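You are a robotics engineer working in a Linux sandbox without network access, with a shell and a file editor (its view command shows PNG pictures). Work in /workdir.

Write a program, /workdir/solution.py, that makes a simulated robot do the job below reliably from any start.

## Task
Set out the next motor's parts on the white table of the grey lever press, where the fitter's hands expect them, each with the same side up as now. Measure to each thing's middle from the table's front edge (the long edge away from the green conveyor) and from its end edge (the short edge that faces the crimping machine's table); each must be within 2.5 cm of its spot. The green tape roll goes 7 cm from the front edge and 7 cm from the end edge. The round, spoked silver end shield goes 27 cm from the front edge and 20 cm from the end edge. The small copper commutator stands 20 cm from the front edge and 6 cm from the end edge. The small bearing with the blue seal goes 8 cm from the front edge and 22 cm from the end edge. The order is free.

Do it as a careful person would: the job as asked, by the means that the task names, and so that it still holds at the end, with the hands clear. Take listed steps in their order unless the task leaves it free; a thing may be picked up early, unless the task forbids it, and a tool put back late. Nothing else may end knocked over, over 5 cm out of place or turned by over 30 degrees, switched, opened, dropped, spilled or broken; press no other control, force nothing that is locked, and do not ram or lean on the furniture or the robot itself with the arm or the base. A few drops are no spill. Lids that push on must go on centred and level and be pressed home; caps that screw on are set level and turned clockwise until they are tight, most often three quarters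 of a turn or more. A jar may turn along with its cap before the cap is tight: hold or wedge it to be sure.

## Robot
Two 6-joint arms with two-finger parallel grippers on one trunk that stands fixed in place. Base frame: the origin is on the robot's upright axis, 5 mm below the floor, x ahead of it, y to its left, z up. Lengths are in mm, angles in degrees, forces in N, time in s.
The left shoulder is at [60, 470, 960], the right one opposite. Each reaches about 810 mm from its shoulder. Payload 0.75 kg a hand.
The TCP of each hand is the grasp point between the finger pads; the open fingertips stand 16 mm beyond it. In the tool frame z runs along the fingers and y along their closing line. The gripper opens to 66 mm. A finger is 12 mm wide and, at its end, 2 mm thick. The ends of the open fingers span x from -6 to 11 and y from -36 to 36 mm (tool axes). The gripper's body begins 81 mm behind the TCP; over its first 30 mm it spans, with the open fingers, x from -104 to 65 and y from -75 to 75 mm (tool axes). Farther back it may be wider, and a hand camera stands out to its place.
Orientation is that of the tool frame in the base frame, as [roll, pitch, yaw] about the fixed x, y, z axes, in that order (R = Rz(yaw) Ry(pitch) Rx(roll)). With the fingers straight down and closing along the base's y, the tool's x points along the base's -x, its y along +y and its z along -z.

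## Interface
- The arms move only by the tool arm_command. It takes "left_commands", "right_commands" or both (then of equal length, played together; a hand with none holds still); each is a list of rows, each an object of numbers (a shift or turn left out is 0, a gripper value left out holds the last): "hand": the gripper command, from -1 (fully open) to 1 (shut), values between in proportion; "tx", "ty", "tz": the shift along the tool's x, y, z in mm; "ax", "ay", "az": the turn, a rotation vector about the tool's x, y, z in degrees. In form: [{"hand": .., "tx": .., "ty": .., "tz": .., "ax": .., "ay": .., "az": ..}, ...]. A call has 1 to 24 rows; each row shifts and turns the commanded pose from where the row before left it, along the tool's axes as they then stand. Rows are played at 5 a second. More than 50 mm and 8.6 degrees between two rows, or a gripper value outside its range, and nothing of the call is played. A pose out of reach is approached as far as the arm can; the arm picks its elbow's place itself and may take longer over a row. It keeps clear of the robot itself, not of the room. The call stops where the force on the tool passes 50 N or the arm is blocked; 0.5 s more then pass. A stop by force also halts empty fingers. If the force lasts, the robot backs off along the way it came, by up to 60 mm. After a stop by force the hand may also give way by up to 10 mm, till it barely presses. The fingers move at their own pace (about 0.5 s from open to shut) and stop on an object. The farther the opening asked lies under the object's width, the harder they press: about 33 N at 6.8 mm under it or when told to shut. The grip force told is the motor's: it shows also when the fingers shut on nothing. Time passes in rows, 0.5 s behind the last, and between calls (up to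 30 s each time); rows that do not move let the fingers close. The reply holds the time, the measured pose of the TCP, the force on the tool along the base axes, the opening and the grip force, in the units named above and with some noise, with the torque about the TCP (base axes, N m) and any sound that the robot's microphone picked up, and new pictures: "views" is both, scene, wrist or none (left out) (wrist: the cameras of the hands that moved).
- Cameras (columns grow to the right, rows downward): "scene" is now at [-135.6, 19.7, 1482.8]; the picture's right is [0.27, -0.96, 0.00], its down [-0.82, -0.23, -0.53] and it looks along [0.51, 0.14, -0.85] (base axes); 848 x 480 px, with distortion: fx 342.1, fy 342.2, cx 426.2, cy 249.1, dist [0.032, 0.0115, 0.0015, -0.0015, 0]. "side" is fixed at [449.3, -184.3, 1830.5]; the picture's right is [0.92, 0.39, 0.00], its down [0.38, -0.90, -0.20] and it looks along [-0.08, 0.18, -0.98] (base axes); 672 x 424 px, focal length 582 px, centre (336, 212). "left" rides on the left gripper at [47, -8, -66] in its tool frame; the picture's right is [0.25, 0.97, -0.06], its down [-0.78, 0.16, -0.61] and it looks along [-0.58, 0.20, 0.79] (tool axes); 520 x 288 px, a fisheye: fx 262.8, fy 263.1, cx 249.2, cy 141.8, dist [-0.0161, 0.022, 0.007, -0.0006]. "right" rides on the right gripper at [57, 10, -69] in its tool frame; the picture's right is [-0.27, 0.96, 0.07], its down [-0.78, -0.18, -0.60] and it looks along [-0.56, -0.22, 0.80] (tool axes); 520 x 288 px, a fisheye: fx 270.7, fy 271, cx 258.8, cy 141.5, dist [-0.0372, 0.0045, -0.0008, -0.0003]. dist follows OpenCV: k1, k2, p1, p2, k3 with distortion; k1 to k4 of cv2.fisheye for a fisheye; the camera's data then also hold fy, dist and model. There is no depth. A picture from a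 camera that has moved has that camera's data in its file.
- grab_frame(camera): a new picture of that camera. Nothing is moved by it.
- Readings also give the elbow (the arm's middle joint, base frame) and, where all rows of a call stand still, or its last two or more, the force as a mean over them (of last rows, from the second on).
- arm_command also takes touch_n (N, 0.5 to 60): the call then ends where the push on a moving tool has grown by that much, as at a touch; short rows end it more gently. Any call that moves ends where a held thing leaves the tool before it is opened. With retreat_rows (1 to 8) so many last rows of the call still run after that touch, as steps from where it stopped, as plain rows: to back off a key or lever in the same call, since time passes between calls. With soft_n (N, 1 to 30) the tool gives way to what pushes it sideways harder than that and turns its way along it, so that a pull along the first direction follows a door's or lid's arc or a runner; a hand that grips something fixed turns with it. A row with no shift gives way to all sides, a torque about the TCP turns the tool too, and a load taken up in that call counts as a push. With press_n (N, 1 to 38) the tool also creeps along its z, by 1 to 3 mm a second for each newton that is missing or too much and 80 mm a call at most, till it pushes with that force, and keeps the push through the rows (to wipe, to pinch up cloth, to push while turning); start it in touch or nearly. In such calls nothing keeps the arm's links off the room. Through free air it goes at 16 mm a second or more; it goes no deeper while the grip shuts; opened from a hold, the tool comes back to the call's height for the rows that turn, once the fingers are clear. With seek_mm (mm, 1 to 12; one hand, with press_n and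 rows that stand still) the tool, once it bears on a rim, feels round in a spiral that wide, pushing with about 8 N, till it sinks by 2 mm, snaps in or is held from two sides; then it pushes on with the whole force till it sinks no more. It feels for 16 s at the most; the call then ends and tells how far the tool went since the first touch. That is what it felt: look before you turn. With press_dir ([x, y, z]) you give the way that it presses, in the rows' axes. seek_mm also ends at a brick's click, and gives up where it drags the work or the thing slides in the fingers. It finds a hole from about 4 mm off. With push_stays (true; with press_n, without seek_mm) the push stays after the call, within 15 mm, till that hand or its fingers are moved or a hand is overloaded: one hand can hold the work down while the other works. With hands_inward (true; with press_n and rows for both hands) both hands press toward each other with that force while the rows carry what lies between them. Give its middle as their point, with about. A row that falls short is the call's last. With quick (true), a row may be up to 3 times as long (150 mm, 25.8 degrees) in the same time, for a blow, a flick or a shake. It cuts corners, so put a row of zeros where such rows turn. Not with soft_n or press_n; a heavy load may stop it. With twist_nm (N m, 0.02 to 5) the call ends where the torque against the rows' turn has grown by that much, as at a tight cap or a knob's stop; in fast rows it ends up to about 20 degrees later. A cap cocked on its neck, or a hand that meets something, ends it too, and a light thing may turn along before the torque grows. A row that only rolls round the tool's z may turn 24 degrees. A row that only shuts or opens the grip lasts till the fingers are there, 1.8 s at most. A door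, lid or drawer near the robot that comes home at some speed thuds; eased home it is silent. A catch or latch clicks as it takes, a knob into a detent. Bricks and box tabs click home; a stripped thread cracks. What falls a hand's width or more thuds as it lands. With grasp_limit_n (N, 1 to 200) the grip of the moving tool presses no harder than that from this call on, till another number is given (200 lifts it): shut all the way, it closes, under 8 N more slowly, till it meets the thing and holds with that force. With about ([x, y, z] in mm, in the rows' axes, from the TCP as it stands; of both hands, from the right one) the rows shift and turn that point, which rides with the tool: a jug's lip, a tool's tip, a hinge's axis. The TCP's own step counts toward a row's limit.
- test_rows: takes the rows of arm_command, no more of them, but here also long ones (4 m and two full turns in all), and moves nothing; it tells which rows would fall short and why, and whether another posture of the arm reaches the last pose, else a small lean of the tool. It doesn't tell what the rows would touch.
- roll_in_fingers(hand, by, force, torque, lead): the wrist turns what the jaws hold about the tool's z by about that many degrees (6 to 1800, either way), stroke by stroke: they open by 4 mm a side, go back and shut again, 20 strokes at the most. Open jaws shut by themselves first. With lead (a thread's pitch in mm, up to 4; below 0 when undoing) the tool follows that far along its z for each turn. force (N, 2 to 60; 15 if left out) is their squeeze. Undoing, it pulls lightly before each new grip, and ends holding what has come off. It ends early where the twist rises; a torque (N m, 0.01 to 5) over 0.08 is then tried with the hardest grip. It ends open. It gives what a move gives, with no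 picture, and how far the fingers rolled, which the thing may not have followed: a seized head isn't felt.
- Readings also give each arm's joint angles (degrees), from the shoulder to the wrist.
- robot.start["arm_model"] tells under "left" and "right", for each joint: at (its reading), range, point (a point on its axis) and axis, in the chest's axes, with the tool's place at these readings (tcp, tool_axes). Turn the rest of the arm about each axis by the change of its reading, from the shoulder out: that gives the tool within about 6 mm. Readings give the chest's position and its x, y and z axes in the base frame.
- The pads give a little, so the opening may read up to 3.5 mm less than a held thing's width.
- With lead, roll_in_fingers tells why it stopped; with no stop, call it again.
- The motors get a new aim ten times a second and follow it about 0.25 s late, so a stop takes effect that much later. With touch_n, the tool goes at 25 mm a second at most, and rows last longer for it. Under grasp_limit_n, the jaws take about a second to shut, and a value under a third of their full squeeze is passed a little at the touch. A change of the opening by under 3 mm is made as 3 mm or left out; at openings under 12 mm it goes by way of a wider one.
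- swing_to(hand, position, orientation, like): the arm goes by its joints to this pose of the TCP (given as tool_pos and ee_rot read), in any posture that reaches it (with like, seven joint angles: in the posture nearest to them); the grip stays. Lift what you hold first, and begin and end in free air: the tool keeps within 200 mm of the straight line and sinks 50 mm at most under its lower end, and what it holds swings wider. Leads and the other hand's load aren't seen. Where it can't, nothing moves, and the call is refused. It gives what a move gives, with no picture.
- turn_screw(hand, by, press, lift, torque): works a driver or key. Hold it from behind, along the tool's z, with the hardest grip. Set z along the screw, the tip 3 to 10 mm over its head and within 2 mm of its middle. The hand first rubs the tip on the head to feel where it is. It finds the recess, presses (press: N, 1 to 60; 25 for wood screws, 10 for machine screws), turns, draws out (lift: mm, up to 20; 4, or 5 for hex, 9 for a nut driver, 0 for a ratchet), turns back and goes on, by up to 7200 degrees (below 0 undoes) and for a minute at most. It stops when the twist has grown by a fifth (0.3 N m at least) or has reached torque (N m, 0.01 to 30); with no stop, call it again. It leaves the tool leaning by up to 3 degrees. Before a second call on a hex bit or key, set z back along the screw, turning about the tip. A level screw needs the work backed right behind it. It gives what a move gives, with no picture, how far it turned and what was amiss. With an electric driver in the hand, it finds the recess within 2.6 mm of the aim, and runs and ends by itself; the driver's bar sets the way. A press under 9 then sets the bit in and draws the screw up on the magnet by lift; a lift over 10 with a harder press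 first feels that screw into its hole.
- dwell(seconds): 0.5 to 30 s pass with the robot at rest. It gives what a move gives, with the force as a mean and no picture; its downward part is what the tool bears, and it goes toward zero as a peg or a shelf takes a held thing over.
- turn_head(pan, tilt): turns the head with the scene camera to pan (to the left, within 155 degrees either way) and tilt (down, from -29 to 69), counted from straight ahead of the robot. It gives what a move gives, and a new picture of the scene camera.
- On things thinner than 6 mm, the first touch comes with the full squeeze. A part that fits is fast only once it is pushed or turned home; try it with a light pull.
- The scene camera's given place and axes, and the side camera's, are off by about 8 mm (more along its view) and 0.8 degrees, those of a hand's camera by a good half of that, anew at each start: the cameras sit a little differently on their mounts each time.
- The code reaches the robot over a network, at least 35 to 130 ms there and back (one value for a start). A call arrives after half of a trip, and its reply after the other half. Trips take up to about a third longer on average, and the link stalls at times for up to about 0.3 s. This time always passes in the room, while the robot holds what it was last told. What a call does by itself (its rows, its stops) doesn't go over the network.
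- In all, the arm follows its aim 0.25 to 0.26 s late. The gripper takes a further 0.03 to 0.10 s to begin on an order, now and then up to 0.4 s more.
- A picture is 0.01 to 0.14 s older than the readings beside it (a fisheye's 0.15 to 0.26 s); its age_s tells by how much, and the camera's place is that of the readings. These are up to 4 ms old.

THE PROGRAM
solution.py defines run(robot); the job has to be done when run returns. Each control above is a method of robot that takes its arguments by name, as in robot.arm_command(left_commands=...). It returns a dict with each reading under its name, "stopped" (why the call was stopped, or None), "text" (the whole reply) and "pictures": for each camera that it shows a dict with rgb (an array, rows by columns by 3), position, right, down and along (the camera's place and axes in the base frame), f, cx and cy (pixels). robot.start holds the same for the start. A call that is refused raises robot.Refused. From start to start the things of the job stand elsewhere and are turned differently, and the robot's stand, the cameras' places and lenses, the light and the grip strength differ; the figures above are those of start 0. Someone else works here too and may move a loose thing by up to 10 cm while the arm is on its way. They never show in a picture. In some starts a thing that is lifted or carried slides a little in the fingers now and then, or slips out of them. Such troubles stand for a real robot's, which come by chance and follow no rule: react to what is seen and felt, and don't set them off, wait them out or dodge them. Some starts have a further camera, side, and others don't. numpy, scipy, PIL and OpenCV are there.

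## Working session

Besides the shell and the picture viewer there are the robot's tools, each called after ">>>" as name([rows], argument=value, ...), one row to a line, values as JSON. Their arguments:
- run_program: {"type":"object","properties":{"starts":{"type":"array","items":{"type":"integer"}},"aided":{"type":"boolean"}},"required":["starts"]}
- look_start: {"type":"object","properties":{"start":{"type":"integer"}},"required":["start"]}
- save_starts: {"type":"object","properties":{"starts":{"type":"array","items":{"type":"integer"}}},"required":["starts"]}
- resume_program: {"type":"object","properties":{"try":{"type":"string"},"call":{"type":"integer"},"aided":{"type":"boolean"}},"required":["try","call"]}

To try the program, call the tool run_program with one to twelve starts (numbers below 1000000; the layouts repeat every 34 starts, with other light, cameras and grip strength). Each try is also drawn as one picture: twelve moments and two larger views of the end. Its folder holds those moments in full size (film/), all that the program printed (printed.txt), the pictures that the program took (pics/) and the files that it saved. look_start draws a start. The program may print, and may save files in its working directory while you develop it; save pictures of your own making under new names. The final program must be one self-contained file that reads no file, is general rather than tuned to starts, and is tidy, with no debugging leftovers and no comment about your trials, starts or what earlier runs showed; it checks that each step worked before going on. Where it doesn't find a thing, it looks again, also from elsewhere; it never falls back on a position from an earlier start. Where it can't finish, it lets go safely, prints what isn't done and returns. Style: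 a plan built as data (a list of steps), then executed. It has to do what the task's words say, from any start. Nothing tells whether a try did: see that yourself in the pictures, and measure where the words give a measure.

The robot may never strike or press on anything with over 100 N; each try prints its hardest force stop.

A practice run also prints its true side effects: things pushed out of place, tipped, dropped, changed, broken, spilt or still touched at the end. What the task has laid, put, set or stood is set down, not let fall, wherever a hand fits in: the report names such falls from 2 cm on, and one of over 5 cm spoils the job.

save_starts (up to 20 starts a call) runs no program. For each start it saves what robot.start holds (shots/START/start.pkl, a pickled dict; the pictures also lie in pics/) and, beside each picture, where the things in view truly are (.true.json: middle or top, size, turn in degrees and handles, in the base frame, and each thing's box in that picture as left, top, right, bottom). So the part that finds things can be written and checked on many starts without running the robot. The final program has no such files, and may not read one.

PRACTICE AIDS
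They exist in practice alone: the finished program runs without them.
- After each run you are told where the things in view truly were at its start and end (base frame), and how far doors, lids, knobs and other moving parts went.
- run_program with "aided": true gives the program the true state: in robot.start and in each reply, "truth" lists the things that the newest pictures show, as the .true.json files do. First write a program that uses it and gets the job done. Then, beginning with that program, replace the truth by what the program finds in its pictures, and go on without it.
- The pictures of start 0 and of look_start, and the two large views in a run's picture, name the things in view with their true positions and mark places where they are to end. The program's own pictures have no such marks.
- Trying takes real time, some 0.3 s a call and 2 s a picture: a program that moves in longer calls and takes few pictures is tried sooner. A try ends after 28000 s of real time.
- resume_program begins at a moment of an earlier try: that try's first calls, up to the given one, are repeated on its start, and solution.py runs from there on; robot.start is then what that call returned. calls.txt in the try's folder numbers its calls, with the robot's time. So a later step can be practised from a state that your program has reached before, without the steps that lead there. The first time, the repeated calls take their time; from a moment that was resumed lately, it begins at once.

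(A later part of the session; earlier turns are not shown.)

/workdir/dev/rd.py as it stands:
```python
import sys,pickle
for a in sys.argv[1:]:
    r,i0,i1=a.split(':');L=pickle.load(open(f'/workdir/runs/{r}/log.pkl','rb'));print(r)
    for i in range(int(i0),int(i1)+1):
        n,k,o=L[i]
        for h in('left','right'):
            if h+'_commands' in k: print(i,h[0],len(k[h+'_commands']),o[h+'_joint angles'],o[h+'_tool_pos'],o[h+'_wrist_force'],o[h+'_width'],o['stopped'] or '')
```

```bash
cd /workdir && D=$(ls -d runs/018*); echo $D; grep -h "take\|put off\|PLAN\|width\|Planning" $D/dbg.txt | cut -c1-150 | head -10;  python3 dev/rd.py 018_start26:19:26 | cut -c1-120
```

```text
runs/018_start26
[7] PLAN [('l', 't~', [197.0, 350.0]), ('l', 't', [70.0, 70.0]), ('l', 'c', [60.0, 200.0]), ('l', 'e', [200.0, 270.0]), ('l', 'b', [220.0, 80.0])] 2.0
[19] take left tape roll [249.3 360.4] tilt 49 tw 356 356 miss [ 0.4 -0.1  1.8] NIP 14.0 762 (66.0, np.float64(51.367770408424434))
[20]   width 0.0
[20] Planning anew: the fingers did not shut on the tape roll
[25] PLAN [('l', 'c', [60.0, 200.0]), ('l', 'e', [200.0, 270.0]), ('l', 'b', [150.0, 110.0]), ('r', 'b', [220.0, 80.0])] 31.4
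[34] take left commutator [149.6  87.8] tilt 20 tw 320 345 miss [ 0.3 -0.7  0.9]
[35]   width 27.5
[38]   width 27.5
[55] take left end shield [230.1 198.1] tilt 38 tw 352 345 miss [-0.8 -0.3  1.6]
[56]   width 42.5
018_start26
19 l 7 [29.9, 69.2, 0.0, 37.2, 6.1, 28.0, 171.3] [690.1, 96.7, 786.9] [-26.1, 15.7, 6.4] 66.0 
20 l 6 [29.9, 69.3, 0.0, 37.1, 6.4, 27.3, 170.7] [691.2, 94.7, 788.6] [-13.5, 7.2, 4.0] 0.0 
21 l 10 [30.0, 60.9, 0.0, 37.6, 5.3, 34.4, 172.2] [690.5, 93.2, 874.0] [18.5, -10.8, -5.4] 0.0 
22 l 2 [30.0, 60.9, 0.0, 37.2, 4.9, 34.5, 172.1] [691.3, 93.5, 876.3] [32.8, -17.3, -2.6] 66.0 
23 l 24 [1.6, -29.4, 0.0, 119.2, 0.2, 88.3, 172.4] [271.3, 463.6, 1052.3] [10.7, -2.0, 5.0] 66.0 
24 l 3 [0.7, -33.1, 0.0, 122.5, -0.3, 90.7, 172.9] [245.5, 469.2, 1047.4] [9.3, -1.3, 4.9] 66.0 
26 l 24 [51.4, 50.6, 0.0, 44.9, 2.3, 67.9, 170.8] [444.1, -23.5, 884.6] [-15.9, 21.1, -1.0] 66.0 
```

```bash
cd /workdir && ls . src dev dev/src_v014 && wc -l src/*.py && diff -r src dev/src_v014 | head -500
```

```text
.:
__pycache__
dev
pics
runs
shots
solution.py
src
start0

dev:
a1.py
a2.py
a3.py
a4.py
a5.py
blind.py
build.sh
c1.png
c2.png
crops.py
e1.py
e2.py
err.pkl
explib.py
geo.py
kin.py
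lib.py
m1.png
m2.png
mont.py
mounts.pkl
pic.py
rd.py
rec.py
replay.py
score.py
sh1.pkl
sh2.pkl
shim.py
solution_014.py
solution_ok.py
src_v009
src_v014
stats.py
t1.py
t10.py
t11.py
t12.py
t13.py
t14.py
t15.py
t16.py
t17.py
t18.py
t2.py
t3.py
t4.py
t5.py
t6.py
t7.py
t8.py
t9.py
t9b.py

dev/src_v014:
a_base.py
b_see.py
c_arm.py
d_fingers.py
e_bench.py
f_plan.py
g_job.py

src:
a_base.py
b_see.py
c_arm.py
d_fingers.py
e_bench.py
f_plan.py
g_job.py
  167 src/a_base.py
  227 src/b_see.py
  129 src/c_arm.py
   38 src/d_fingers.py
  190 src/e_bench.py
  278 src/f_plan.py
  229 src/g_job.py
 1258 total
diff -r src/c_arm.py dev/src_v014/c_arm.py
4d3
< FULL_SQUEEZE = 200.0
35c34
<         self.limits = (np.delete(model["range"], 2, axis=0) + [0.2, -0.2]).T
---
>         self.limits = (np.delete(model["range"], 2, axis=0) + [1, -1]).T
90c89
<     def command(self, rows, **options):
---
>     def command(self, rows):
93c92
<             reply = self.robot.arm_command(**{self.side + "_commands": rows[first:first + 24]}, **options)
---
>             reply = self.robot.arm_command(**{self.side + "_commands": rows[first:first + 24]})
100,102c99,101
<     def set_fingers(self, *openings, squeeze=FULL_SQUEEZE):
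<         rows = [{"hand": float(np.clip(1 - 2 * opening / FULL_OPENING, -1, 1))} for opening in openings]
<         self.command(rows + [STILL], grasp_limit_n=squeeze)
---
>     def set_fingers(self, *openings):
>         self.command([{"hand": float(np.clip(1 - 2 * opening / FULL_OPENING, -1, 1))} for opening in openings]
>                      + [STILL])
diff -r src/f_plan.py dev/src_v014/f_plan.py
3,6c3,6
< HOVER = 95.0  # lift of the hand for the first look at a part
< 
< # Headings of the hand, from the arm's own bearing.
< TWISTS = (4, 8, 15, 25, 40, 60, 90, 120, 150, 180, 210, 240, 270, 300, 320, 335, 345, 352, 356)
---
> HOVER = 95.0       # lift of the hand for the first look at a part
> CARRY_LIFT = 16.0  # of a carried part over whatever is beneath it
> TILTS = (0, 8, 15, 20, 25, 30, 34, 38, 42, 46)  # any flatter, and the gripper's body would meet the table
> TWISTS = (8, 15, 25, 40, 60, 90, 120, 150, 180, 210, 240, 270, 300, 320, 335, 345, 352)  # from the arm's own bearing
16c16
<     """How a hand meets a part that stands at `place`."""
---
>     """How a hand holds a part that stands at `place`."""
21c21
<     offset: float      # of the pinch from the part's axis
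---
>     side: int          # which wall of a ring
28,43d27
< 
< class Grip(Hold):
<     """A firm hold across the part's middle, or across one wall of a ring."""
<     lift, highest_lift = 16.0, HOVER  # over whatever is beneath the part, and over the table
<     squeeze = FULL_SQUEEZE
< 
<     @staticmethod
<     def styles(part):
<         """Prices, tilts and offsets. Any flatter, and the gripper's body would meet the table."""
<         return [(abs(tilt - part.best_tilt), tilt, offset) for tilt in (0, 8, 15, 20, 25, 30, 34, 38, 42, 46)
<                 for offset in sorted({-part.grip_offset, part.grip_offset})]
< 
<     def gaps(self):
<         """Between the fingers, on their way down and when shut on the part."""
<         return self.part.opening, self.part.grip_width
< 
47c31
<         pinch = np.r_[self.place, (low + high) / 2 + self.rise + lift] + self.offset * axes[:, 1]
---
>         pinch = np.r_[self.place, (low + high) / 2 + self.rise + lift] + self.side * self.part.grip_offset * axes[:, 1]
52,72d35
< class Nip(Hold):
<     """The very fingertips on the part's flanks, short of its middle. It reaches farther, but only slides the part."""
<     lift, highest_lift = 1.0, 2.0
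<     squeeze = 5.0  # a hard one would squeeze the part out
< 
<     @staticmethod
<     def styles(part):
<         return [(150 * share ** 2, tilt, share * (part.grip_offset + part.grip_width / 2))
<                 for tilt in (40, 43, 46, 49) if tilt < 43.5 + 0.3 * part.grip_band[1]
<                 for share in (0.2, 0.35, 0.45, 0.52, 0.59, 0.65)]
< 
<     def gaps(self):
<         radius = self.part.grip_offset + self.part.grip_width / 2
<         return min(2 * radius + 10, FULL_OPENING), 2 * np.sqrt(radius ** 2 - self.offset ** 2) - 4
< 
<     def pose(self, lift):
<         axes, short = tool_axes(self.heading, self.tilt), turn(UP * self.heading) @ [self.offset, 0, 0]
<         far_corners = np.r_[self.place, self.part.grip_band[1] - 3 + self.rise + lift] - short
<         return Pose(far_corners - axes @ (TIP + [TIP_HALF_WIDTH, 0, 0]), axes)
< 
< 
125c88
<         gap = min(self.clearance(down, hold.gaps()[0], others), self.clearance(up, FULL_OPENING, others) - 8)
---
>         gap = min(self.clearance(down, hold.part.opening, others), self.clearance(up, FULL_OPENING, others) - 8)
128,131c91,94
<     def holds(self, move, places):
<         """The best holds for the start and the end of a move, alike in tilt; else None."""
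<         part, others, options = move.part, without(places, move.part), []
<         for price, tilt, offset in move.kind.styles(part):
---
>     def holds(self, part, target, places):
>         """The best holds for taking a part up and for setting it down the same way up; else None."""
>         others, options = without(places, part), []
>         for tilt, side in product(TILTS, (-1, 1) if part.grip_offset else (0,)):
133,134c96,97
<             for place in (places[part], move.target):
<                 holds = [move.kind(part, place, self.bearing(place) + twist, tilt, offset) for twist in TWISTS]
---
>             for place in (places[part], target):
>                 holds = [Hold(part, place, self.bearing(place) + twist, tilt, side) for twist in TWISTS]
136,137c99,101
<             options += [(price + first + second + 0.05 * abs(take.heading - put.heading), (take, put))
<                         for (first, take), (second, put) in product(*ends) if abs(take.heading - put.heading) < 130]
---
>             options += [(first + second + 0.05 * abs(take.heading - put.heading) + abs(tilt - part.best_tilt),
>                          (take, put)) for (first, take), (second, put) in product(*ends)
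>                         if abs(take.heading - put.heading) < 130]
166c130
<             lifts = take.lift + self.bench.heights_under(track, self.bench.radius(take.part), others)
---
>             lifts = CARRY_LIFT + self.bench.heights_under(track, self.bench.radius(take.part), others)
171,172c135,136
<             gap = min(self.clearance(joints, take.gaps()[1], others) for joints in way)
<             if gap > 2 and lifts.max() < take.highest_lift and track.min() > min(32, take.place.min() - 1):
---
>             gap = min(self.clearance(joints, take.part.grip_width, others) for joints in way)
>             if gap > 2 and lifts.max() < HOVER and track.min() > min(32, take.place.min() - 1):
189d152
<     kind: type = Grip
208,222d170
< def slides_nearer(hand, part, places):
<     """Priced routes of one move that slide a part from the limit of the arm's reach to well within it."""
<     outward = hand.from_shoulder(places[part])
<     stretch = length(outward) - hand.arm.links[:2].sum()
<     if not 120 < stretch < 185:
<         return []
<     options = []
<     for left_over, slant in product((95, 110), (0, -25, 25)):
<         shift = turn(UP * slant)[:2, :2] @ outward / length(outward) * (stretch - left_over)
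<         move = Move(hand, part, places[part] - shift, Nip)
<         if room_at(part, move.target, places) > 14:
<             options.append((left_over / 7 + abs(slant) / 25, [move]))
<     return options
< 
< 
224,225c172,173
<     """Lists of moves that bring a part to its spot, by one hand or both in turn, or within reach; best first."""
<     options = [option for hand in hands for option in slides_nearer(hand, part, places)]
---
>     """Lists of moves that would bring a part to its spot, by one hand or by both in turn, best first."""
>     options = []
240,253c188,194
<     """Routes for a waiting part that begin with moving another part out of its way, to a roomy spot."""
<     moves = [Move(*choice) for choice in product(hands, places, SPARE_SPOTS[::2])]
<     moves = by_cost([(move_cost(move, places[move.part], places), move) for move in moves])
<     tried = []
<     for move in moves:
<         if all(move.part is not old.part or length(move.target - old.target) > 100 for old in tried):
<             tried.append(move)
<             for part in waiting:
<                 if part is not move.part:
<                     yield from ([move] + route for route in routes_home(hands, part, after(move, places))[:2])
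< 
< 
< def after(move, places):
<     return places | {move.part: move.target}
---
>     """Single moves to a spare spot after which another waiting part has a way home."""
>     moves = [Move(*choice) for choice in product(hands, waiting, SPARE_SPOTS[::2])]
>     for move in by_cost([(move_cost(move, places[move.part], places), move) for move in moves]):
>         after = places | {move.part: move.target}
>         if any(workable(route, after) for part in waiting if part is not move.part
>                for route in routes_home(hands, part, after)[:1]):
>             yield [move]
258c199
<         if move.hand.holds(move, places) is None:
---
>         if move.hand.holds(move.part, move.target, places) is None:
260c201
<         places = after(move, places)
---
>         places = places | {move.part: move.target}
273,275c214,215
<         for move in route:
<             moves.append(move)
<             places = after(move, places)
---
>         moves += route
>         places = places | {route[-1].part: route[-1].target}
diff -r src/g_job.py dev/src_v014/g_job.py
112c112,113
<         take, put = found(move.hand.holds(move, self.bench.places), f"there is no hold on the {move.part.name}")
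---
>         holds = move.hand.holds(move.part, move.target, self.bench.places)
>         take, put = found(holds, f"there is no hold on the {move.part.name}")
133,134c134
<         opening, width = take.gaps()
<         arm.set_fingers(opening)
---
>         arm.set_fingers(part.opening)
141,142c141,142
<         arm.set_fingers(*np.linspace(opening, width - 4, 5)[1:], 0, squeeze=take.squeeze)
<         require(-8 < arm.opening - width < 12, f"the fingers did not shut on the {part.name}")
---
>         arm.set_fingers(*np.linspace(part.opening, part.grip_width - 4, 5)[1:], 0)
>         require(-8 < arm.opening - part.grip_width < 12, f"the fingers did not shut on the {part.name}")
144c144
<             self.glide(hand, take.pose(take.lift), 6)
---
>             self.glide(hand, take.pose(CARRY_LIFT), 6)
169c169
<         arm.set_fingers(*np.linspace(arm.opening, take.gaps()[0], 4)[1:])
---
>         arm.set_fingers(*np.linspace(arm.opening, take.part.opening, 4)[1:])
```

```bash
cd /workdir && cat src/a_base.py src/b_see.py
```

```text
"""Sets out the next motor's parts on the lever press table.

The robot looks round, builds a list of steps from what it sees and works through it.
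When a step fails its check, the hands let go and a new list is built. The job ends
with a look round that leaves nothing to do.

Lengths are in mm and angles in degrees. Table coordinates (u, v, h) count from the
end edge, from the front edge and up from the top.
"""
import copy
from dataclasses import dataclass, replace
from itertools import chain, groupby, product

import cv2
import numpy as np
from scipy.ndimage import gaussian_filter1d, maximum_filter1d
from scipy.optimize import least_squares
from scipy.special import expit

UP = np.array([0.0, 0.0, 1.0])
COLOURS = ("green", "blue", "red", "copper")


@dataclass(frozen=True)
class Part:
    """A part, its spot and its nominal shape. From above, each shows a coloured ring."""
    name: str
    spot: tuple         # (u, v) where it is to stand
    radius: float
    height: float
    size_spread: float  # how much the size differs between specimens
    colour: str
    hole: float         # inner radius of the coloured ring
    outline: tuple      # (depth under the top, radius) of what is coloured
    grip_width: float
    grip_offset: float  # from the part's axis to the middle of the grip
    grip_band: tuple    # the heights between which the fingers hold it
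    opening: float      # of the fingers on their way down
    best_tilt: float    # of the fingers, from upright


TAPE = Part("tape roll", (70, 70), radius=31, height=19, size_spread=0.06,
            colour="green", hole=19.1, outline=((0, 32), (6, 32), (12, 32), (19, 32)),
            grip_width=14, grip_offset=24, grip_band=(6, 19), opening=36, best_tilt=0)
COMMUTATOR = Part("commutator", (60, 200), radius=14, height=21, size_spread=0.06,
                  colour="copper", hole=7.7, outline=((1, 12), (5, 12), (9, 12), (13, 12), (18, 14), (21, 14)),
                  grip_width=27, grip_offset=0, grip_band=(6, 19), opening=50, best_tilt=15)
SHIELD = Part("end shield", (200, 270), radius=50.5, height=29.5, size_spread=0.015,
              colour="red", hole=8.3, outline=((0, 12.7),),
              grip_width=41, grip_offset=0, grip_band=(11, 20), opening=62, best_tilt=0)
BEARING = Part("blue-sealed bearing", (220, 80), radius=16, height=10, size_spread=0.015,
               colour="blue", hole=8.3, outline=((0, 12.7),),
               grip_width=32, grip_offset=0, grip_band=(0, 10), opening=54, best_tilt=10)
PARTS = (TAPE, COMMUTATOR, SHIELD, BEARING)

TABLE_SIZE = np.array([900.0, 600.0])
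TABLE_THICKNESS = 24.0
WORK_HEIGHT = 780.0  # of a usual bench; only where the search for the table begins

# What stands on the table, as boxes in table coordinates.
FIXTURES = np.array([
    [(370, 140, 0), (530, 440, 35)],      # the press's foot,
    [(405, 345, 0), (495, 440, 350)],     # column,
    [(400, 175, 210), (500, 350, 335)],   # head,
    [(430, 200, 120), (470, 240, 440)],   # ram
    [(495, 260, 270), (530, 360, 640)],   # and lever
    [(15, 500, 0), (60, 545, 730)],       # the frame's post,
    [(15, 500, 360), (885, 545, 405)],    # rail
    [(15, 100, 680), (60, 545, 730)],     # and overhead bar
], float)

# The robot's trunk and the feet of its arms, as boxes in the base frame.
TRUNK = np.array([[(-250, -575, 820), (163, 575, 882)],
                  [(-30, 380, 880), (150, 560, 960)],
                  [(-30, -560, 880), (150, -380, 960)]], float)


class Setback(Exception):
    """A step did not work out, so the rest of the plan no longer holds."""


def require(condition, complaint):
    if not condition:
        raise Setback(complaint)


def found(value, complaint):
    require(value is not None, complaint)
    return value


# ---------------------------------------------------------------- geometry

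def turn(vector):
    """Rotation matrix of a rotation vector."""
    return cv2.Rodrigues(np.radians(np.asarray(vector, float)))[0]


def turn_vector(matrix):
    return np.degrees(cv2.Rodrigues(np.ascontiguousarray(matrix))[0].ravel())


def squared_up(matrix):
    """The rotation nearest to a matrix of rounded figures."""
    left, _, right = np.linalg.svd(matrix)
    return left @ right


def length(vectors):
    return np.linalg.norm(vectors, axis=-1)


def plane_grid(us, vs, height):
    u, v = np.meshgrid(us, vs)
    return np.stack([u, v, np.full(u.shape, float(height))], axis=-1)


def box_distance(points, boxes):
    """Distance from each point to the nearest of the boxes."""
    points = np.asarray(points)[..., None, :]
    return length(np.maximum(np.maximum(boxes[:, 0] - points, points - boxes[:, 1]), 0)).min(axis=-1)


def subdivided(corners, step):
    """Points along a chain of corners, no farther than `step` apart in any coordinate."""
    return np.vstack([np.linspace(a, b, int(abs(b - a).max() / step) + 2)[1:] for a, b in zip(corners, corners[1:])])


def by_cost(options):
    """Of (cost, choice) pairs, the choices of finite cost, cheapest first."""
    return [choice for cost, choice in sorted(options, key=lambda option: option[0]) if cost < np.inf]


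def cheapest(options):
    return next(iter(by_cost(options)), None)


def without(places, part):
    return {other: place for other, place in places.items() if other is not part}


class Pose:
    """A frame: its origin and its axes (as columns) in an outer frame."""

    def __init__(self, origin, axes):
        self.origin, self.axes = np.asarray(origin, float), axes

    @staticmethod
    def small(six):
        return Pose(six[:3], turn(six[3:]))

    def out(self, points):
        return np.asarray(points) @ self.axes.T + self.origin

    def into(self, points):
        return (np.asarray(points) - self.origin) @ self.axes

    def inverse(self):
        return Pose(-self.origin @ self.axes, self.axes.T)

    def raised(self, lift):
        return Pose(self.origin + lift * UP, self.axes)

    def __matmul__(self, inner):
        return Pose(self.out(inner.origin), self.axes @ inner.axes)


# ---------------------------------------------------------------- pictures

class Picture:
    """A picture with its lens. `told` is the camera's pose as the robot gives it."""

    def __init__(self, data):
        self.rgb = np.asarray(data["rgb"], np.float32)
        axes = np.array([data["right"], data["down"], data["along"]], float).T
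        self.told = Pose(data["position"], squared_up(axes))
        self.focal = np.array([data["f"], data.get("fy", data["f"])])
        self.centre = np.array([data["cx"], data["cy"]])
        self.fisheye = data.get("model") == "fisheye"
        self.dist = np.asarray(data.get("dist", np.zeros(5)), float)
        self.free = np.ones(self.rgb.shape[:2], np.float32)

    def pixels(self, points):
        """Where points, given in the camera's frame, show."""
        x, y, z = np.moveaxis(points, -1, 0)
        if self.fisheye:
            radius = np.hypot(x, y) + 1e-9
            angle = np.minimum(np.arctan2(radius, z), 1.5)
            gain = angle * np.polyval(np.r_[self.dist[3::-1], 1], angle ** 2) / radius
            x, y = x * gain, y * gain
        else:
            k1, k2, p1, p2, k3 = self.dist
            x, y = (np.clip(a / np.maximum(z, 1), -3, 3) for a in (x, y))
            r2 = np.minimum(x * x + y * y, 4)
            gain = 1 + r2 * (k1 + r2 * (k2 + r2 * k3))
            x, y = (x * gain + 2 * p1 * x * y + p2 * (r2 + 2 * x * x),
                    y * gain + 2 * p2 * x * y + p1 * (r2 + 2 * y * y))
        return np.stack([x, y], axis=-1) * self.focal + self.centre

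    def sample(self, image, points):
        """An image's values at a grid of points (camera frame), and which are in free view."""
        where = self.pixels(points).astype(np.float32)
        values = cv2.remap(image, where, None, cv2.INTER_LINEAR, borderMode=cv2.BORDER_REPLICATE)
        return values, cv2.remap(self.free, where, None, cv2.INTER_LINEAR) > 0.99

    def hide(self, corners, margin):
        """Marks what a convex body (camera frame) covers as not in free view."""
        steps = np.linspace(0, 1, 8)[:, None, None, None]
        points = (corners[:, None] * steps + corners[None] * (1 - steps)).reshape(-1, 3)
        hull = cv2.convexHull(self.pixels(points).round().astype(np.int32))
        cv2.fillConvexPoly(self.free, hull, 0)
        cv2.polylines(self.free, [hull], True, 0, 2 * margin + 1)

    def hide_robot(self, arms):
        """Marks the trunk and the arms in a picture that is taken from above them."""
        for box in TRUNK:
            self.hide(self.told.into(list(product(*box.T))), 6)
        for *centre, radius in np.vstack([arm.balls(arm.joints, arm.opening) for arm in arms]):
            self.hide(self.told.into(centre) + radius * np.vstack([np.eye(3), -np.eye(3)]), 7)


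def tints(picture, camera):
    """How strongly each pixel has each of COLOURS, with the table top taken as white."""
    grid = plane_grid(np.arange(10, 360, 8), np.arange(10, 500, 8), 0)
    colours, free = picture.sample(picture.rgb, camera.into(grid))
    colours = colours[free & (colours.min(axis=-1) > 70) & (colours.max(axis=-1) < 252)]
    cast = np.ones(3)
    if len(colours) > 20:
        colours = colours[colours.sum(axis=1) >= np.median(colours.sum(axis=1))]
        cast = np.median(colours / colours.mean(axis=1, keepdims=True), axis=0)
    rgb = (picture.rgb / cast).astype(np.float32)
    r, g, b = np.moveaxis(rgb / (rgb.max(axis=-1, keepdims=True) + 150), -1, 0)
    return np.dstack([np.minimum(g - (r + b) / 2, 2 * (g - np.maximum(r, b))),
                      np.minimum(b - (r + g) / 2, 2 * (b - np.maximum(r, g))),
                      r - np.maximum(g, b) - 1.5 * np.maximum(g - b, 0),
                      np.minimum(r - b, 3 * np.minimum(r - g, g - b))])


def ring_shape(part, grid, eye, middle, scale):
    """The part's coloured top and side as they show from `eye`, on a grid level with its top."""
    step = grid[0, 1, 0] - grid[0, 0, 0]
    offset = grid[..., :2] - middle
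    slope = (grid[..., :2] - eye[:2]) / (eye[2] - grid[..., 2:])
    discs = [expit((radius * scale - length(offset + slope * depth * scale)) * 3 / step)
             for depth, radius in part.outline]
    hole = expit((part.hole * scale - length(offset)) * 3 / step)
    return discs[0] - hole, np.max(discs, axis=0) - discs[0]


@dataclass
class Sighting:
    point: np.ndarray  # the middle of the part's top in the camera's frame, at nominal size
    match: float       # correlation between the picture and the part's shape
    shown: float       # share of the part's top in free view
    strength: float


def fit_ring(part, picture, tint, camera, guess):
    """Fits the part's shape to the picture near a guess of its place; None if it doesn't fit."""
    eye, colour = camera.origin, COLOURS.index(part.colour)
    pixel = length(np.r_[guess, part.height] - eye) / picture.focal[0]
    depth, radius = part.outline[-1]
    foot = (eye[:2] - guess) / (eye[2] - part.height) * depth / 2
    span = np.linspace(-1, 1, 64) * (1.25 * radius + length(foot) + 3 * pixel + 2)
    grid = plane_grid(guess[0] + foot[0] + span, guess[1] + foot[1] + span, part.height)
    values, free = picture.sample(tint, camera.into(grid))
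    if free.mean() < 0.25:
        return None
    values = np.maximum(values[free], 0)
    alike = 100 * np.outer([1, -1, 0], [1, -1, 0]) + np.eye(3)

    def render(x):
        blur = x[3] * pixel / (span[1] - span[0])
        faces = [cv2.GaussianBlur(f, (0, 0), blur) for f in ring_shape(part, grid, eye, x[:2], x[2])]
        basis = np.column_stack([faces[0][free], faces[1][free], np.ones(len(values))])
        shades = np.linalg.solve(basis.T @ basis + alike, basis.T @ values)
        return basis @ shades[:, colour], shades[0], faces[0][free].sum() / faces[0].sum()

    def misfit(x):
        return np.r_[(render(x)[0] - values[:, colour]) / (values[:, colour].std() + 1e-6), 20 * (x[2] - 1)]

    x = least_squares(misfit, [*guess, 1, 1.2], x_scale=[1, 1, 0.05, 0.5], max_nfev=20, ftol=1e-4,
                      bounds=([*guess - radius, 0.65, 0.5], [*guess + radius, 1.5, 2.5])).x
    model, shade, shown = render(x)
    match = model.std() / (values[:, colour].std() + 1e-6)
    if match < 0.75 or shown < 0.55 or shade[colour] < max(0.05, shade.max()) or not 0.72 < x[2] < 1.35:
        return None
    return Sighting(camera.into(np.r_[x[:2], part.height]) / x[2], match, shown, shade[colour])


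def find_part(part, picture, tint, camera, possible):
    """Searches the free end of the table for a part, at the places that `possible` allows."""
    step = 2.0
    grid = plane_grid(np.arange(-60, 560, step), np.arange(-60, 620, step), part.height)
    image = cv2.GaussianBlur(tint[..., COLOURS.index(part.colour)], (0, 0), 0.7)
    values, free = picture.sample(image, camera.into(grid))
    values = np.where(free, np.maximum(values, 0), 0).astype(np.float32)
    radius = part.outline[0][1]
    span = np.arange(-round(radius), round(radius) + 1) * step
    distance = length(plane_grid(span, span, 0))
    ring = (distance > part.hole) & (distance <= radius)
    plain = (distance > 1.4 * radius) & (distance < 2 * radius) | (distance < 0.7 * part.hole)
    score = cv2.filter2D(values, -1, ring / ring.sum() - 1.5 * plain / plain.sum())
    score *= ((grid[..., :2] > -5) & (grid[..., :2] < [520, 570])).all(axis=-1) & possible(grid[..., :2])
    score *= camera.origin[2] - part.height > 0.5 * length(grid - camera.origin)
    found = []
    least = max(0.012, 0.4 * score.max())
    while len(found) < 3 and score.max() > least:
        peak = grid[np.unravel_index(score.argmax(), score.shape)]
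        found.append(fit_ring(part, picture, tint, camera, peak[:2]))
        score[length(grid - peak) < 2 * radius] = 0
    return max(filter(None, found), key=lambda s: s.match ** 4 * s.strength, default=None)


def box_sums(image, left, top, width, height):
    """For each pixel, the sum over a box that begins so far right of and below it."""
    sums = cv2.boxFilter(image, -1, (width, height), anchor=(0, 0), normalize=False, borderType=cv2.BORDER_CONSTANT)
    return np.pad(sums[top:, left:], ((0, top), (0, left)))


def find_table(picture):
    """The rough pose (base frame) of a white, sharp-edged top with the green conveyor behind it, or None."""
    step = 15.0
    span = np.arange(-100, 101) * step
    flat = plane_grid(span, span, WORK_HEIGHT)
    rgb, free = picture.sample(cv2.blur(picture.rgb, (5, 5)), picture.told.into(flat))
    pale = rgb.min(axis=-1)
    light = np.interp(pale / np.percentile(pale[free & (length(flat[..., :2]) < 900)], 92),
                      [0.3, 0.5, 0.6, 0.85], [-1, 0, 0, 1])
    green = rgb[..., 1] > 1.5 * rgb[..., ::2].max(axis=-1)
    blue_bin = rgb[..., 2] > 1.3 * rgb[..., :2].max(axis=-1)
    under_robot = (flat[..., 0] < TRUNK[0, 1, 0]) & (abs(flat[..., 1]) < TRUNK[0, 1, 1])
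    plan_view = np.dstack([light, green, free & ~blue_bin, under_robot]).astype(np.float32)

    long, short = np.round(TABLE_SIZE / step).astype(int)
    best = (0.05 * long * short, None)
    for yaw in range(0, 360, 2):
        spin = cv2.getRotationMatrix2D((100, 100), yaw, 1)
        light, green, free, taken = cv2.split(cv2.warpAffine(plan_view, spin, plan_view.shape[:2]))
        rise_v, rise_u = np.gradient(light) * cv2.erode(free, None)
        edges = (box_sums(rise_u, 0, 0, 1, short) - box_sums(rise_u, long, 0, 1, short)
                 + box_sums(rise_v, 0, 0, long, 1) - box_sums(rise_v, 0, short, long, 1))
        score = 2 * edges + box_sums(np.minimum(0.6 * light, light) * free - taken, 0, 0, long, short)
        score *= box_sums((green - 0.4) * free, 0, short + 5, long, 12) > 0
        score *= length(flat[..., :2]) < 900
        if score.max() > best[0]:
            corner = flat[np.unravel_index(score.argmax(), score.shape)]
            best = (score.max(), Pose(turn(UP * yaw) @ corner, turn(UP * yaw)))
    return best[1]


def steepest_fall(picture, image, points, smoothing):
    """Where the image darkens most along each row of points (camera frame), and if that is clear."""
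    values, free = picture.sample(image, points)
    slope = -gaussian_filter1d(values, smoothing, axis=1, order=1, mode="nearest")
    rows, last = np.arange(len(points)), points.shape[1] - 1
    at = np.where(free, slope, 0).argmax(axis=1)
    before, after = (np.clip(at + int(side * 2.5 * smoothing), 0, last) for side in (-1, 1))
    clear = ((at > 1) & (at < last - 1) & free[rows, before] & free[rows, after]
             & (values[rows, before] > 90) & (values[rows, after] < 0.62 * values[rows, before]))
    return points[rows, at], clear


def straight_run(points, axis, tolerance):
    """The ends of the straight line that most of the points follow; None if there is none."""
    along, across = points[:, 1 - axis], points[:, axis]
    first, second = np.triu_indices(len(points), 3)
    slopes = (across[second] - across[first]) / (along[second] - along[first])
    near = abs(across[first, None] + slopes[:, None] * (along - along[first, None]) - across) < tolerance
    on_line = max(near, key=np.sum, default=np.zeros(0))
    if on_line.sum() < max(8, 0.6 * len(points)):
        return None
    ends = points[on_line][[0, -1]]
    ends[:, axis] = np.polyval(np.polyfit(along[on_line], across[on_line], 1), ends[:, 1 - axis])
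    return ends


def find_edge(picture, camera, axis, side, obstacle_distance):
    """Two points (camera frame) on the table's outline at the near (0) or far (1) side of an axis."""
    outward, line = 2 * side - 1, side * TABLE_SIZE[axis]
    beyond = max((camera.origin[axis] - line) * outward, 0)
    pixel = camera.origin[2] / picture.focal[0]
    grid = plane_grid(line + outward * np.arange(-45, 45, 0.5), np.arange(15, TABLE_SIZE[1 - axis] - 10, 8),
                      -TABLE_THICKNESS / 2 if beyond else 0)
    grid = grid[..., [1, 0, 2]] if axis else grid
    smoothing = 2 * np.hypot(1.3 * pixel, beyond / camera.origin[2] * TABLE_THICKNESS / 2)
    points, clear = steepest_fall(picture, picture.rgb[..., 0], camera.into(grid), smoothing)
    points = camera.out(points[clear])
    sight_lines = np.linspace(points, camera.origin, 50)
    steep = camera.origin[2] > 0.45 * length(points - camera.origin)
    ends = straight_run(points[steep & (obstacle_distance(sight_lines).min(axis=0) > 15)], axis, 0.7 + pixel)
    return None if ends is None else camera.into(ends)
```

```bash
cd /workdir && cat src/c_arm.py src/d_fingers.py src/e_bench.py
```

```text
# ---------------------------------------------------------------- arms

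FULL_OPENING = 66.0
FULL_SQUEEZE = 200.0
EMPTY = 4.0  # shut fingers that read less than this hold nothing
TIP = np.array([2.7, 0.0, 16.0])  # middle of the fingers' ends, tool frame
TIP_HALF_WIDTH = 4.7
STILL = {"tz": 0.0}

# The gripper's body as balls (x, y, z, radius) in the tool frame.
GRIPPER = np.array([(0, y, -96, 28) for y in (-56, -28, 0, 28, 56)]
                   + [(52, -12, -70, 22), (52, 12, -70, 22), (30, 0, -88, 20), (-45, 0, -135, 28),
                      (-88, 0, -122, 35), (0, 0, -135, 40), (0, 0, -170, 40)], float)


def finger_balls(opening):
    """Both fingers as balls (x, y, z, radius) in the tool frame."""
    return np.array([(TIP[0] + x * (3 + back / 8), side * (opening / 2 + thick), TIP[2] - back, thick)
                     for back, thick in ((2, 2), (9, 3.5), (17, 5), (27, 7.5), (40, 11), (58, 15), (78, 19))
                     for x in (-1, 1) for side in (-1, 1)])


class Arm:
    """One arm, driven in joint space. Its aim leads each joint by that joint's sag and friction."""

    def __init__(self, robot, side):
        self.robot, self.side = robot, side
        model = robot.start["arm_model"][side]
        points = np.array(model["point"])
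        self.shoulder = points[1] + robot.start["chest position"]
        self.links = length(np.diff([points[1], points[3], points[5], model["tcp"]], axis=0))
        self.mirror = np.array([-1, 1, 1, -1, 1, -1]) if side == "left" else np.ones(6)
        upper = turn(-UP * model["at"][0] * self.mirror[0]) @ (points[3] - points[1])
        self.crook = np.degrees(np.arctan2(upper[0], upper[2])) - model["at"][1]
        self.limits = (np.delete(model["range"], 2, axis=0) + [0.2, -0.2]).T
        self.limits[0, 4] = 7  # a straight wrist is singular
        self.read(robot.start)
        self.mount = self.tool.inverse() @ Picture(robot.start["pictures"][side]).told
        self.lead = np.zeros(6)
        self.aim = self.joints + self.sag(self.joints)

    def read(self, reply):
        roll, pitch, yaw = reply[self.side + "_ee_rot"]
        axes = turn([0, 0, yaw]) @ turn([0, pitch, 0]) @ turn([roll, 0, 0])
        self.tool = Pose(reply[self.side + "_tool_pos"], axes)
        self.joints = np.delete(reply[self.side + "_joint angles"], 2) * self.mirror
        self.opening = reply[self.side + "_width"]

    def chain(self, joints):
        """The elbow's place, the wrist's place and the tool's pose at these joint angles."""
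        waist = turn(UP * joints[0])
        elbow = self.shoulder + self.links[0] * (waist @ turn([0, joints[1] + self.crook, 0]))[:, 2]
        forearm = waist @ turn([0, joints[1] + joints[2], 0])
        wrist = elbow + self.links[1] * forearm[:, 2]
        axes = forearm @ turn(UP * joints[3]) @ turn([0, joints[4], 0]) @ turn(UP * joints[5])
        return elbow, wrist, Pose(wrist + self.links[2] * axes[:, 2], axes)

    def solve(self, tool):
        """The joint angles, elbow up, that come nearest to a pose of the tool."""
        x, y, z = tool.origin - self.links[2] * tool.axes[:, 2] - self.shoulder
        upper, lower = self.links[:2]
        span = np.clip(length([x, y, z]), 80, upper + lower - 4)
        lift = np.arctan2(np.hypot(x, y), z) - np.arccos((span ** 2 + upper ** 2 - lower ** 2) / (2 * span * upper))
        bend = np.arccos((span ** 2 - upper ** 2 - lower ** 2) / (2 * upper * lower))
        first = np.degrees([np.arctan2(y, x), lift, bend]) + [0, -self.crook, self.crook]
        rest = (turn(UP * first[0]) @ turn([0, first[1] + first[2], 0])).T @ tool.axes
        last = np.degrees([np.arctan2(rest[1, 2], rest[0, 2]), np.arccos(min(rest[2, 2], 1)),
                           np.arctan2(rest[2, 1], -rest[2, 0])])
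        return np.clip(np.r_[first, last], *self.limits)

    def drawn_in(self, waist, roll):
        """Joint angles that hold the hand upright, high and close to the shoulder."""
        joints = self.solve(Pose(self.shoulder + [185, 0, 90], np.diag([-1.0, 1.0, -1.0])))
        return np.r_[waist, joints[1:5], roll]

    def balls(self, joints, opening):
        """Links, gripper and fingers as balls (x, y, z, radius) in the base frame."""
        elbow, wrist, tool = self.chain(joints)
        links = np.vstack([np.linspace(self.shoulder, elbow, 7)[2:], np.linspace(elbow, wrist, 8)[1:]])
        hand = np.vstack([GRIPPER, finger_balls(opening)])
        return np.vstack([np.c_[links, np.full(len(links), 48.0)], np.c_[tool.out(hand[:, :3]), hand[:, 3]]])

    def sag(self, joints):
        upper, forearm = np.sin(np.radians(joints[1] + np.array([self.crook, joints[2]])))
        return -np.array([0, 1.31 * upper + 0.68 * forearm, 0.4 * forearm, 0, 0, 0])

    def friction(self, joints):
        return np.array([0.14, 0.44 + 0.46 * abs(self.sag(joints)[1]), 0.48, 0.13, 0.22, 0.13])

    def command(self, rows, **options):
        """Plays the rows; raises Setback where the robot stops them."""
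        for first in range(0, len(rows), 24):
            reply = self.robot.arm_command(**{self.side + "_commands": rows[first:first + 24]}, **options)
            self.read(reply)
            if reply["stopped"]:
                self.lead = np.zeros(6)
                self.aim = self.joints + self.sag(self.joints)
                raise Setback(f"the {self.side} arm stopped: {reply['stopped']}")

    def set_fingers(self, *openings, squeeze=FULL_SQUEEZE):
        rows = [{"hand": float(np.clip(1 - 2 * opening / FULL_OPENING, -1, 1))} for opening in openings]
        self.command(rows + [STILL], grasp_limit_n=squeeze)

    def rows_between(self, start, end):
        """The fewest rows that take the aim from one set of joint angles to another."""
        elbow_pace = 3.5 if min(start[2], end[2]) < 55 else 12  # a stretched arm's drag reads as a large force
        for count in range(1 + int(abs(end[2] - start[2]) / elbow_pace), 100):
            poses = [self.chain(joints)[2] for joints in np.linspace(start, end, count + 1)]
            steps = [a.inverse() @ b for a, b in zip(poses, poses[1:])]
            steps = np.array([np.r_[s.origin, turn_vector(s.axes)] for s in steps])
            if length(steps[:, :3]).max() < 40 and length(steps[:, 3:]).max() < 8.4:
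                break
        return [dict(zip(("tx", "ty", "tz", "ax", "ay", "az"), step.tolist())) for step in steps]

    def follow(self, path, free=True):
        """Moves through a list of joint angles. In free air, what is left over corrects the aim."""
        rows, last = [], self.joints
        for joints in path:
            friction = self.friction(joints)
            self.lead = np.clip(self.lead + 8 * (joints - last), -friction, friction)
            aim = joints + self.sag(joints) + self.lead
            rows += self.rows_between(self.aim, aim)
            self.aim, last = aim, joints
        self.command(rows + [STILL, STILL])
        if free:
            self.aim += 0.6 * (self.joints - last)
            require(length(self.tool.origin - self.chain(last)[2].origin) < 30, f"the {self.side} arm did not arrive")


# ---------------------------------------------------------------- hand cameras

# Edges of a finger that its hand's camera sees in outline; y counts from the pad.
FINGER_EDGES = np.array([[(13.7, 16.8, -14.6), (7.5, 3.4, 16)],
                         [(7.5, 0, 16), (-1.9, 0, 16)],
                         [(-1.9, 0, 16), (-15.2, 3.8, -19.6)]])
FINGER_HULL = np.array([(7.5, 0, 16), (7.5, 3.4, 16), (-1.9, 0, 16), (-30, 7, -60), (22, 36, -50), (-10, 50, -68)])


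def on_finger(points, side, opening):
    return (points + [0, opening / 2, 0]) * [1, side, 1]


def mount_offset(picture, mount, opening):
    """How far the camera sits off its given mount, from the fingers' outline; None if too little shows."""
    fingers = [on_finger(FINGER_EDGES, side, opening) for side in (-1, 1)]
    grey, place = picture.rgb.mean(axis=-1), mount.origin

    def normal(edge, eye):
        across = np.cross(*(edge - eye))
        return across / length(across)

    def misfit(eye):
        return np.concatenate([rays @ normal(edge, eye) / 0.3 for edge, rays in seen] + [(eye - mount.origin) / 5])

    for reach in (12, 8, 4, 2):
        seen = []
        for finger in fingers:
            for edge in finger:
                inward = normal(edge, place) * np.sign(normal(edge, place) @ (finger.mean(axis=(0, 1)) - place))
                rays = np.linspace(*edge, 12)[1:-1, None] + np.arange(-reach, reach, 0.1)[:, None] * inward - place
                rays, clear = steepest_fall(picture, grey, rays @ mount.axes, 4)
                seen.append((edge, rays[clear] @ mount.axes.T))
        place = least_squares(misfit, place, loss="cauchy", f_scale=reach / 2).x
    fitting = np.reshape([np.sum(abs(rays @ normal(edge, place)) < 0.5) for edge, rays in seen], (2, 3))
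    return place - mount.origin if ((fitting >= 4).sum(axis=1) >= 2).all() and fitting.sum() >= 36 else None


# ---------------------------------------------------------------- what is known

OVERVIEW_ERROR = np.array([8, 8, 12, 0.8, 0.8, 0.8])
HAND_ERROR = np.array([4, 4, 3, 2.2, 2.2, 2.2])    # of a hand's readings in any posture
HAND_DRIFT = np.array([3, 3, 2.5, 1.4, 1.4, 1.4])  # and what changes with the posture


class Belief:
    """A joint normal distribution of named groups of unknowns."""

    def __init__(self, priors):
        means, spreads = zip(*(np.broadcast_arrays(*prior) for prior in priors.values()))
        self.mean = np.concatenate(means).astype(float)
        self.covariance = np.diag(np.concatenate(spreads) ** 2.0)
        self.index = dict(zip(priors, np.split(np.arange(len(self.mean)), np.cumsum([len(m) for m in means]))))

    def __getitem__(self, name):
        return self.mean[self.index[name]]

    def faded(self, name, keep, mean, spread):
        """Keeps only a share of what is known of one group; the given prior makes up the rest."""
        new, at = copy.deepcopy(self), self.index[name]
        new.mean[at] = keep * self[name] + (1 - keep) * np.asarray(mean)
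        new.covariance[at] *= keep
        new.covariance[:, at] *= keep
        new.covariance[at, at] += (1 - keep ** 2) * spread ** 2
        return new

    def given(self, misfit):
        """The belief after a measurement (misfit in standard deviations); None if the two disagree."""
        root, new = np.linalg.cholesky(self.covariance), copy.copy(self)

        def residuals(shift):
            new.mean = self.mean + root @ shift
            return np.r_[shift, misfit(new)]

        fit = least_squares(residuals, np.zeros(len(root)), method="lm", ftol=1e-3)
        new.mean = self.mean + root @ fit.x
        new.covariance = root @ np.linalg.solve(fit.jac.T @ fit.jac, root.T)
        return new if fit.cost < 10 else None

    @property
    def table(self):
        return Pose(self["table"][:3], turn(UP * self["table"][3]))

    def hand_error(self, side):
        error = self[side, "error"] + self[side, "drift"]
        return error[:3], turn(error[3:])

    def true_tool(self, side, reading):
        """Where a tool that reads so truly is, in table coordinates."""
        shift, twist = self.hand_error(side)
        return self.table.inverse() @ Pose(reading.origin + shift, reading.axes @ twist)

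    def reading_for(self, side, tool):
        """What a tool reads when it truly is at a pose in table coordinates."""
        (shift, twist), tool = self.hand_error(side), self.table @ tool
        return Pose(tool.origin - shift, tool.axes @ twist.T)


class Bench:
    """The table, the parts on it and the errors of cameras and hands, as the pictures tell them."""

    def __init__(self, table, arms):
        self.arms = {arm.side: arm for arm in arms}
        priors = {"table": (np.r_[table.origin, turn_vector(table.axes)[2]], [50, 50, 20, 5]),
                  "size": (TABLE_SIZE, 0.007 * TABLE_SIZE),
                  "flanks": ([-TABLE_THICKNESS / 2] * 2, TABLE_THICKNESS / 3),
                  "scene": (0, OVERVIEW_ERROR), "side": (0, OVERVIEW_ERROR)}
        for side in self.arms:
            priors |= {(side, "error"): (0, HAND_ERROR), (side, "drift"): (0, HAND_DRIFT),
                       (side, "mount"): (0, [5, 5, 5])}
        for part in PARTS:
            priors |= {(part, "place"): (0, [500, 500]), (part, "scale"): ([1], part.size_spread)}
        self.belief = Belief(priors)
        self.postures = {arm.side: arm.joints for arm in arms}
        self.located = set()      # parts whose place is known
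        self.gauged = set()       # hands whose camera has been measured against their fingers
        self.close_edges = set()  # of the two edges from which spots count, those that a hand has seen

    @property
    def places(self):
        return {part: self.belief[part, "place"] for part in PARTS if part in self.located}

    def radius(self, part):
        return part.radius * self.belief[part, "scale"][0]

    def expect(self, part, place, spread):
        self.belief = self.belief.faded((part, "place"), 0, place, spread)

    def distance(self, points, places):
        """From points in table coordinates to the nearest fixture, trunk or part at `places`."""
        gaps = [box_distance(points, FIXTURES), box_distance(self.belief.table.out(points), TRUNK)]
        for part, place in places.items():
            beside = length(points[..., :2] - place) - self.radius(part)
            gaps.append(np.hypot(np.maximum(beside, 0), np.maximum(points[..., 2] - part.height, 0)))
        return np.min(gaps, axis=0)

    def heights_under(self, track, radius, places):
        """How high things stand under or close to a disc of this radius, at each point of a track."""
        gaps = [(length(track - place) - self.radius(part), part.height) for part, place in places.items()]
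        gaps += [(box_distance(track, box[None, :, :2]), box[1, 2]) for box in FIXTURES if box[0, 2] == 0]
        heights = [height * (gap < min(radius + 12, gap[0] - 1, gap[-1] - 1)) for gap, height in gaps]
        return maximum_filter1d(np.max(heights, axis=0), 5)

    def observe(self, name, picture):
        """Takes in a picture of the named camera and returns the parts that it shows."""
        if name in self.arms:
            camera = self.hand_camera(self.arms[name], picture)
        else:
            camera = self.overview_camera(name, picture)
        for side, axis in product((0, 1), (0, 1)):
            if self.observe_edge(picture, camera, axis, side) and side == 0 and name in self.arms:
                self.close_edges.add(axis)
        tint = tints(picture, camera(self.belief))
        return {part for part in sorted(PARTS, key=lambda p: -p.radius)
                if self.observe_part(picture, camera, tint, part)}

    def overview_camera(self, name, picture):
        """Masks the robot; returns the camera's pose on the table as a function of the belief."""
        picture.hide_robot(self.arms.values())
        self.belief = self.belief.faded(name, 0.995, 0, OVERVIEW_ERROR)
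        return lambda belief: belief.table.inverse() @ picture.told @ Pose.small(belief[name])

    def hand_camera(self, arm, picture):
        """Masks the fingers; returns the camera's pose on the table as a function of the belief."""
        side, reading = arm.side, picture.told @ arm.mount.inverse()
        keep = np.exp(-(1 + length(arm.joints - self.postures[side])) / 60)
        self.belief = self.belief.faded((side, "drift"), keep, 0, HAND_DRIFT)
        self.postures[side] = arm.joints
        offset = mount_offset(picture, arm.mount, arm.opening)
        if offset is not None:
            self.belief = self.belief.given(lambda belief: belief[side, "mount"] - offset) or self.belief
            self.gauged.add(side)

        def mount(belief):
            return Pose(arm.mount.origin + belief[side, "mount"], arm.mount.axes)

        for finger in (-1, 1):
            picture.hide(mount(self.belief).into(on_finger(FINGER_HULL, finger, arm.opening)),
                         4 if side in self.gauged else 20)
        return lambda belief: belief.true_tool(side, reading) @ mount(belief)

    def observe_edge(self, picture, camera, axis, side):
        eye = camera(self.belief)
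        points = find_edge(picture, eye, axis, side, lambda sight: self.distance(sight, self.places))
        if points is None:
            return False
        flank_shows = (eye.origin[axis] - side * TABLE_SIZE[axis]) * (2 * side - 1) > 0
        spread = 1 + 0.4 * (length(points) / picture.focal[0]) ** 2

        def misfit(belief):
            eye = camera(belief)
            rays = points @ eye.axes.T
            drop = belief["flanks"][axis] * flank_shows - eye.origin[2]
            return (eye.origin[axis] + rays[:, axis] / rays[:, 2] * drop - side * belief["size"][axis]) / spread

        belief = self.belief.given(misfit)
        self.belief = belief or self.belief
        return bool(belief)

    def observe_part(self, picture, camera, tint, part):
        def possible(points):
            allowed = [length(points - place) < 160 if other is part else length(points - place) > other.radius
                       for other, place in self.places.items() if other.radius >= part.radius]
            return np.all(allowed, axis=0)

        sighting = find_part(part, picture, tint, camera(self.belief), possible)
        if sighting is None:
            return False
        distance = length(sighting.point)
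        ray, pixel = sighting.point / distance, distance / picture.focal[0]
        flank = part.outline[-1][0] * (1 - (camera(self.belief).axes @ ray)[2] ** 2)
        across = 0.4 + 0.5 * pixel + 0.15 * flank
        along = distance * (0.008 + (0.25 * pixel * (1 + pixel) + 0.05 * flank) / part.outline[0][1])

        def misfit(belief):
            scale = belief[part, "scale"]
            miss = camera(belief).into(np.r_[belief[part, "place"], part.height * scale]) - sighting.point * scale
            return np.r_[np.cross(miss, ray) / across, miss @ ray / along] * sighting.shown ** 3

        unmoved = part in self.located and self.belief.given(misfit)
        guess = camera(self.belief).out(sighting.point)[:2]
        belief = unmoved or self.belief.faded((part, "place"), 0, guess, 200).given(misfit)
        if belief:
            self.belief = belief
            self.located.add(part)
        return bool(belief)
```

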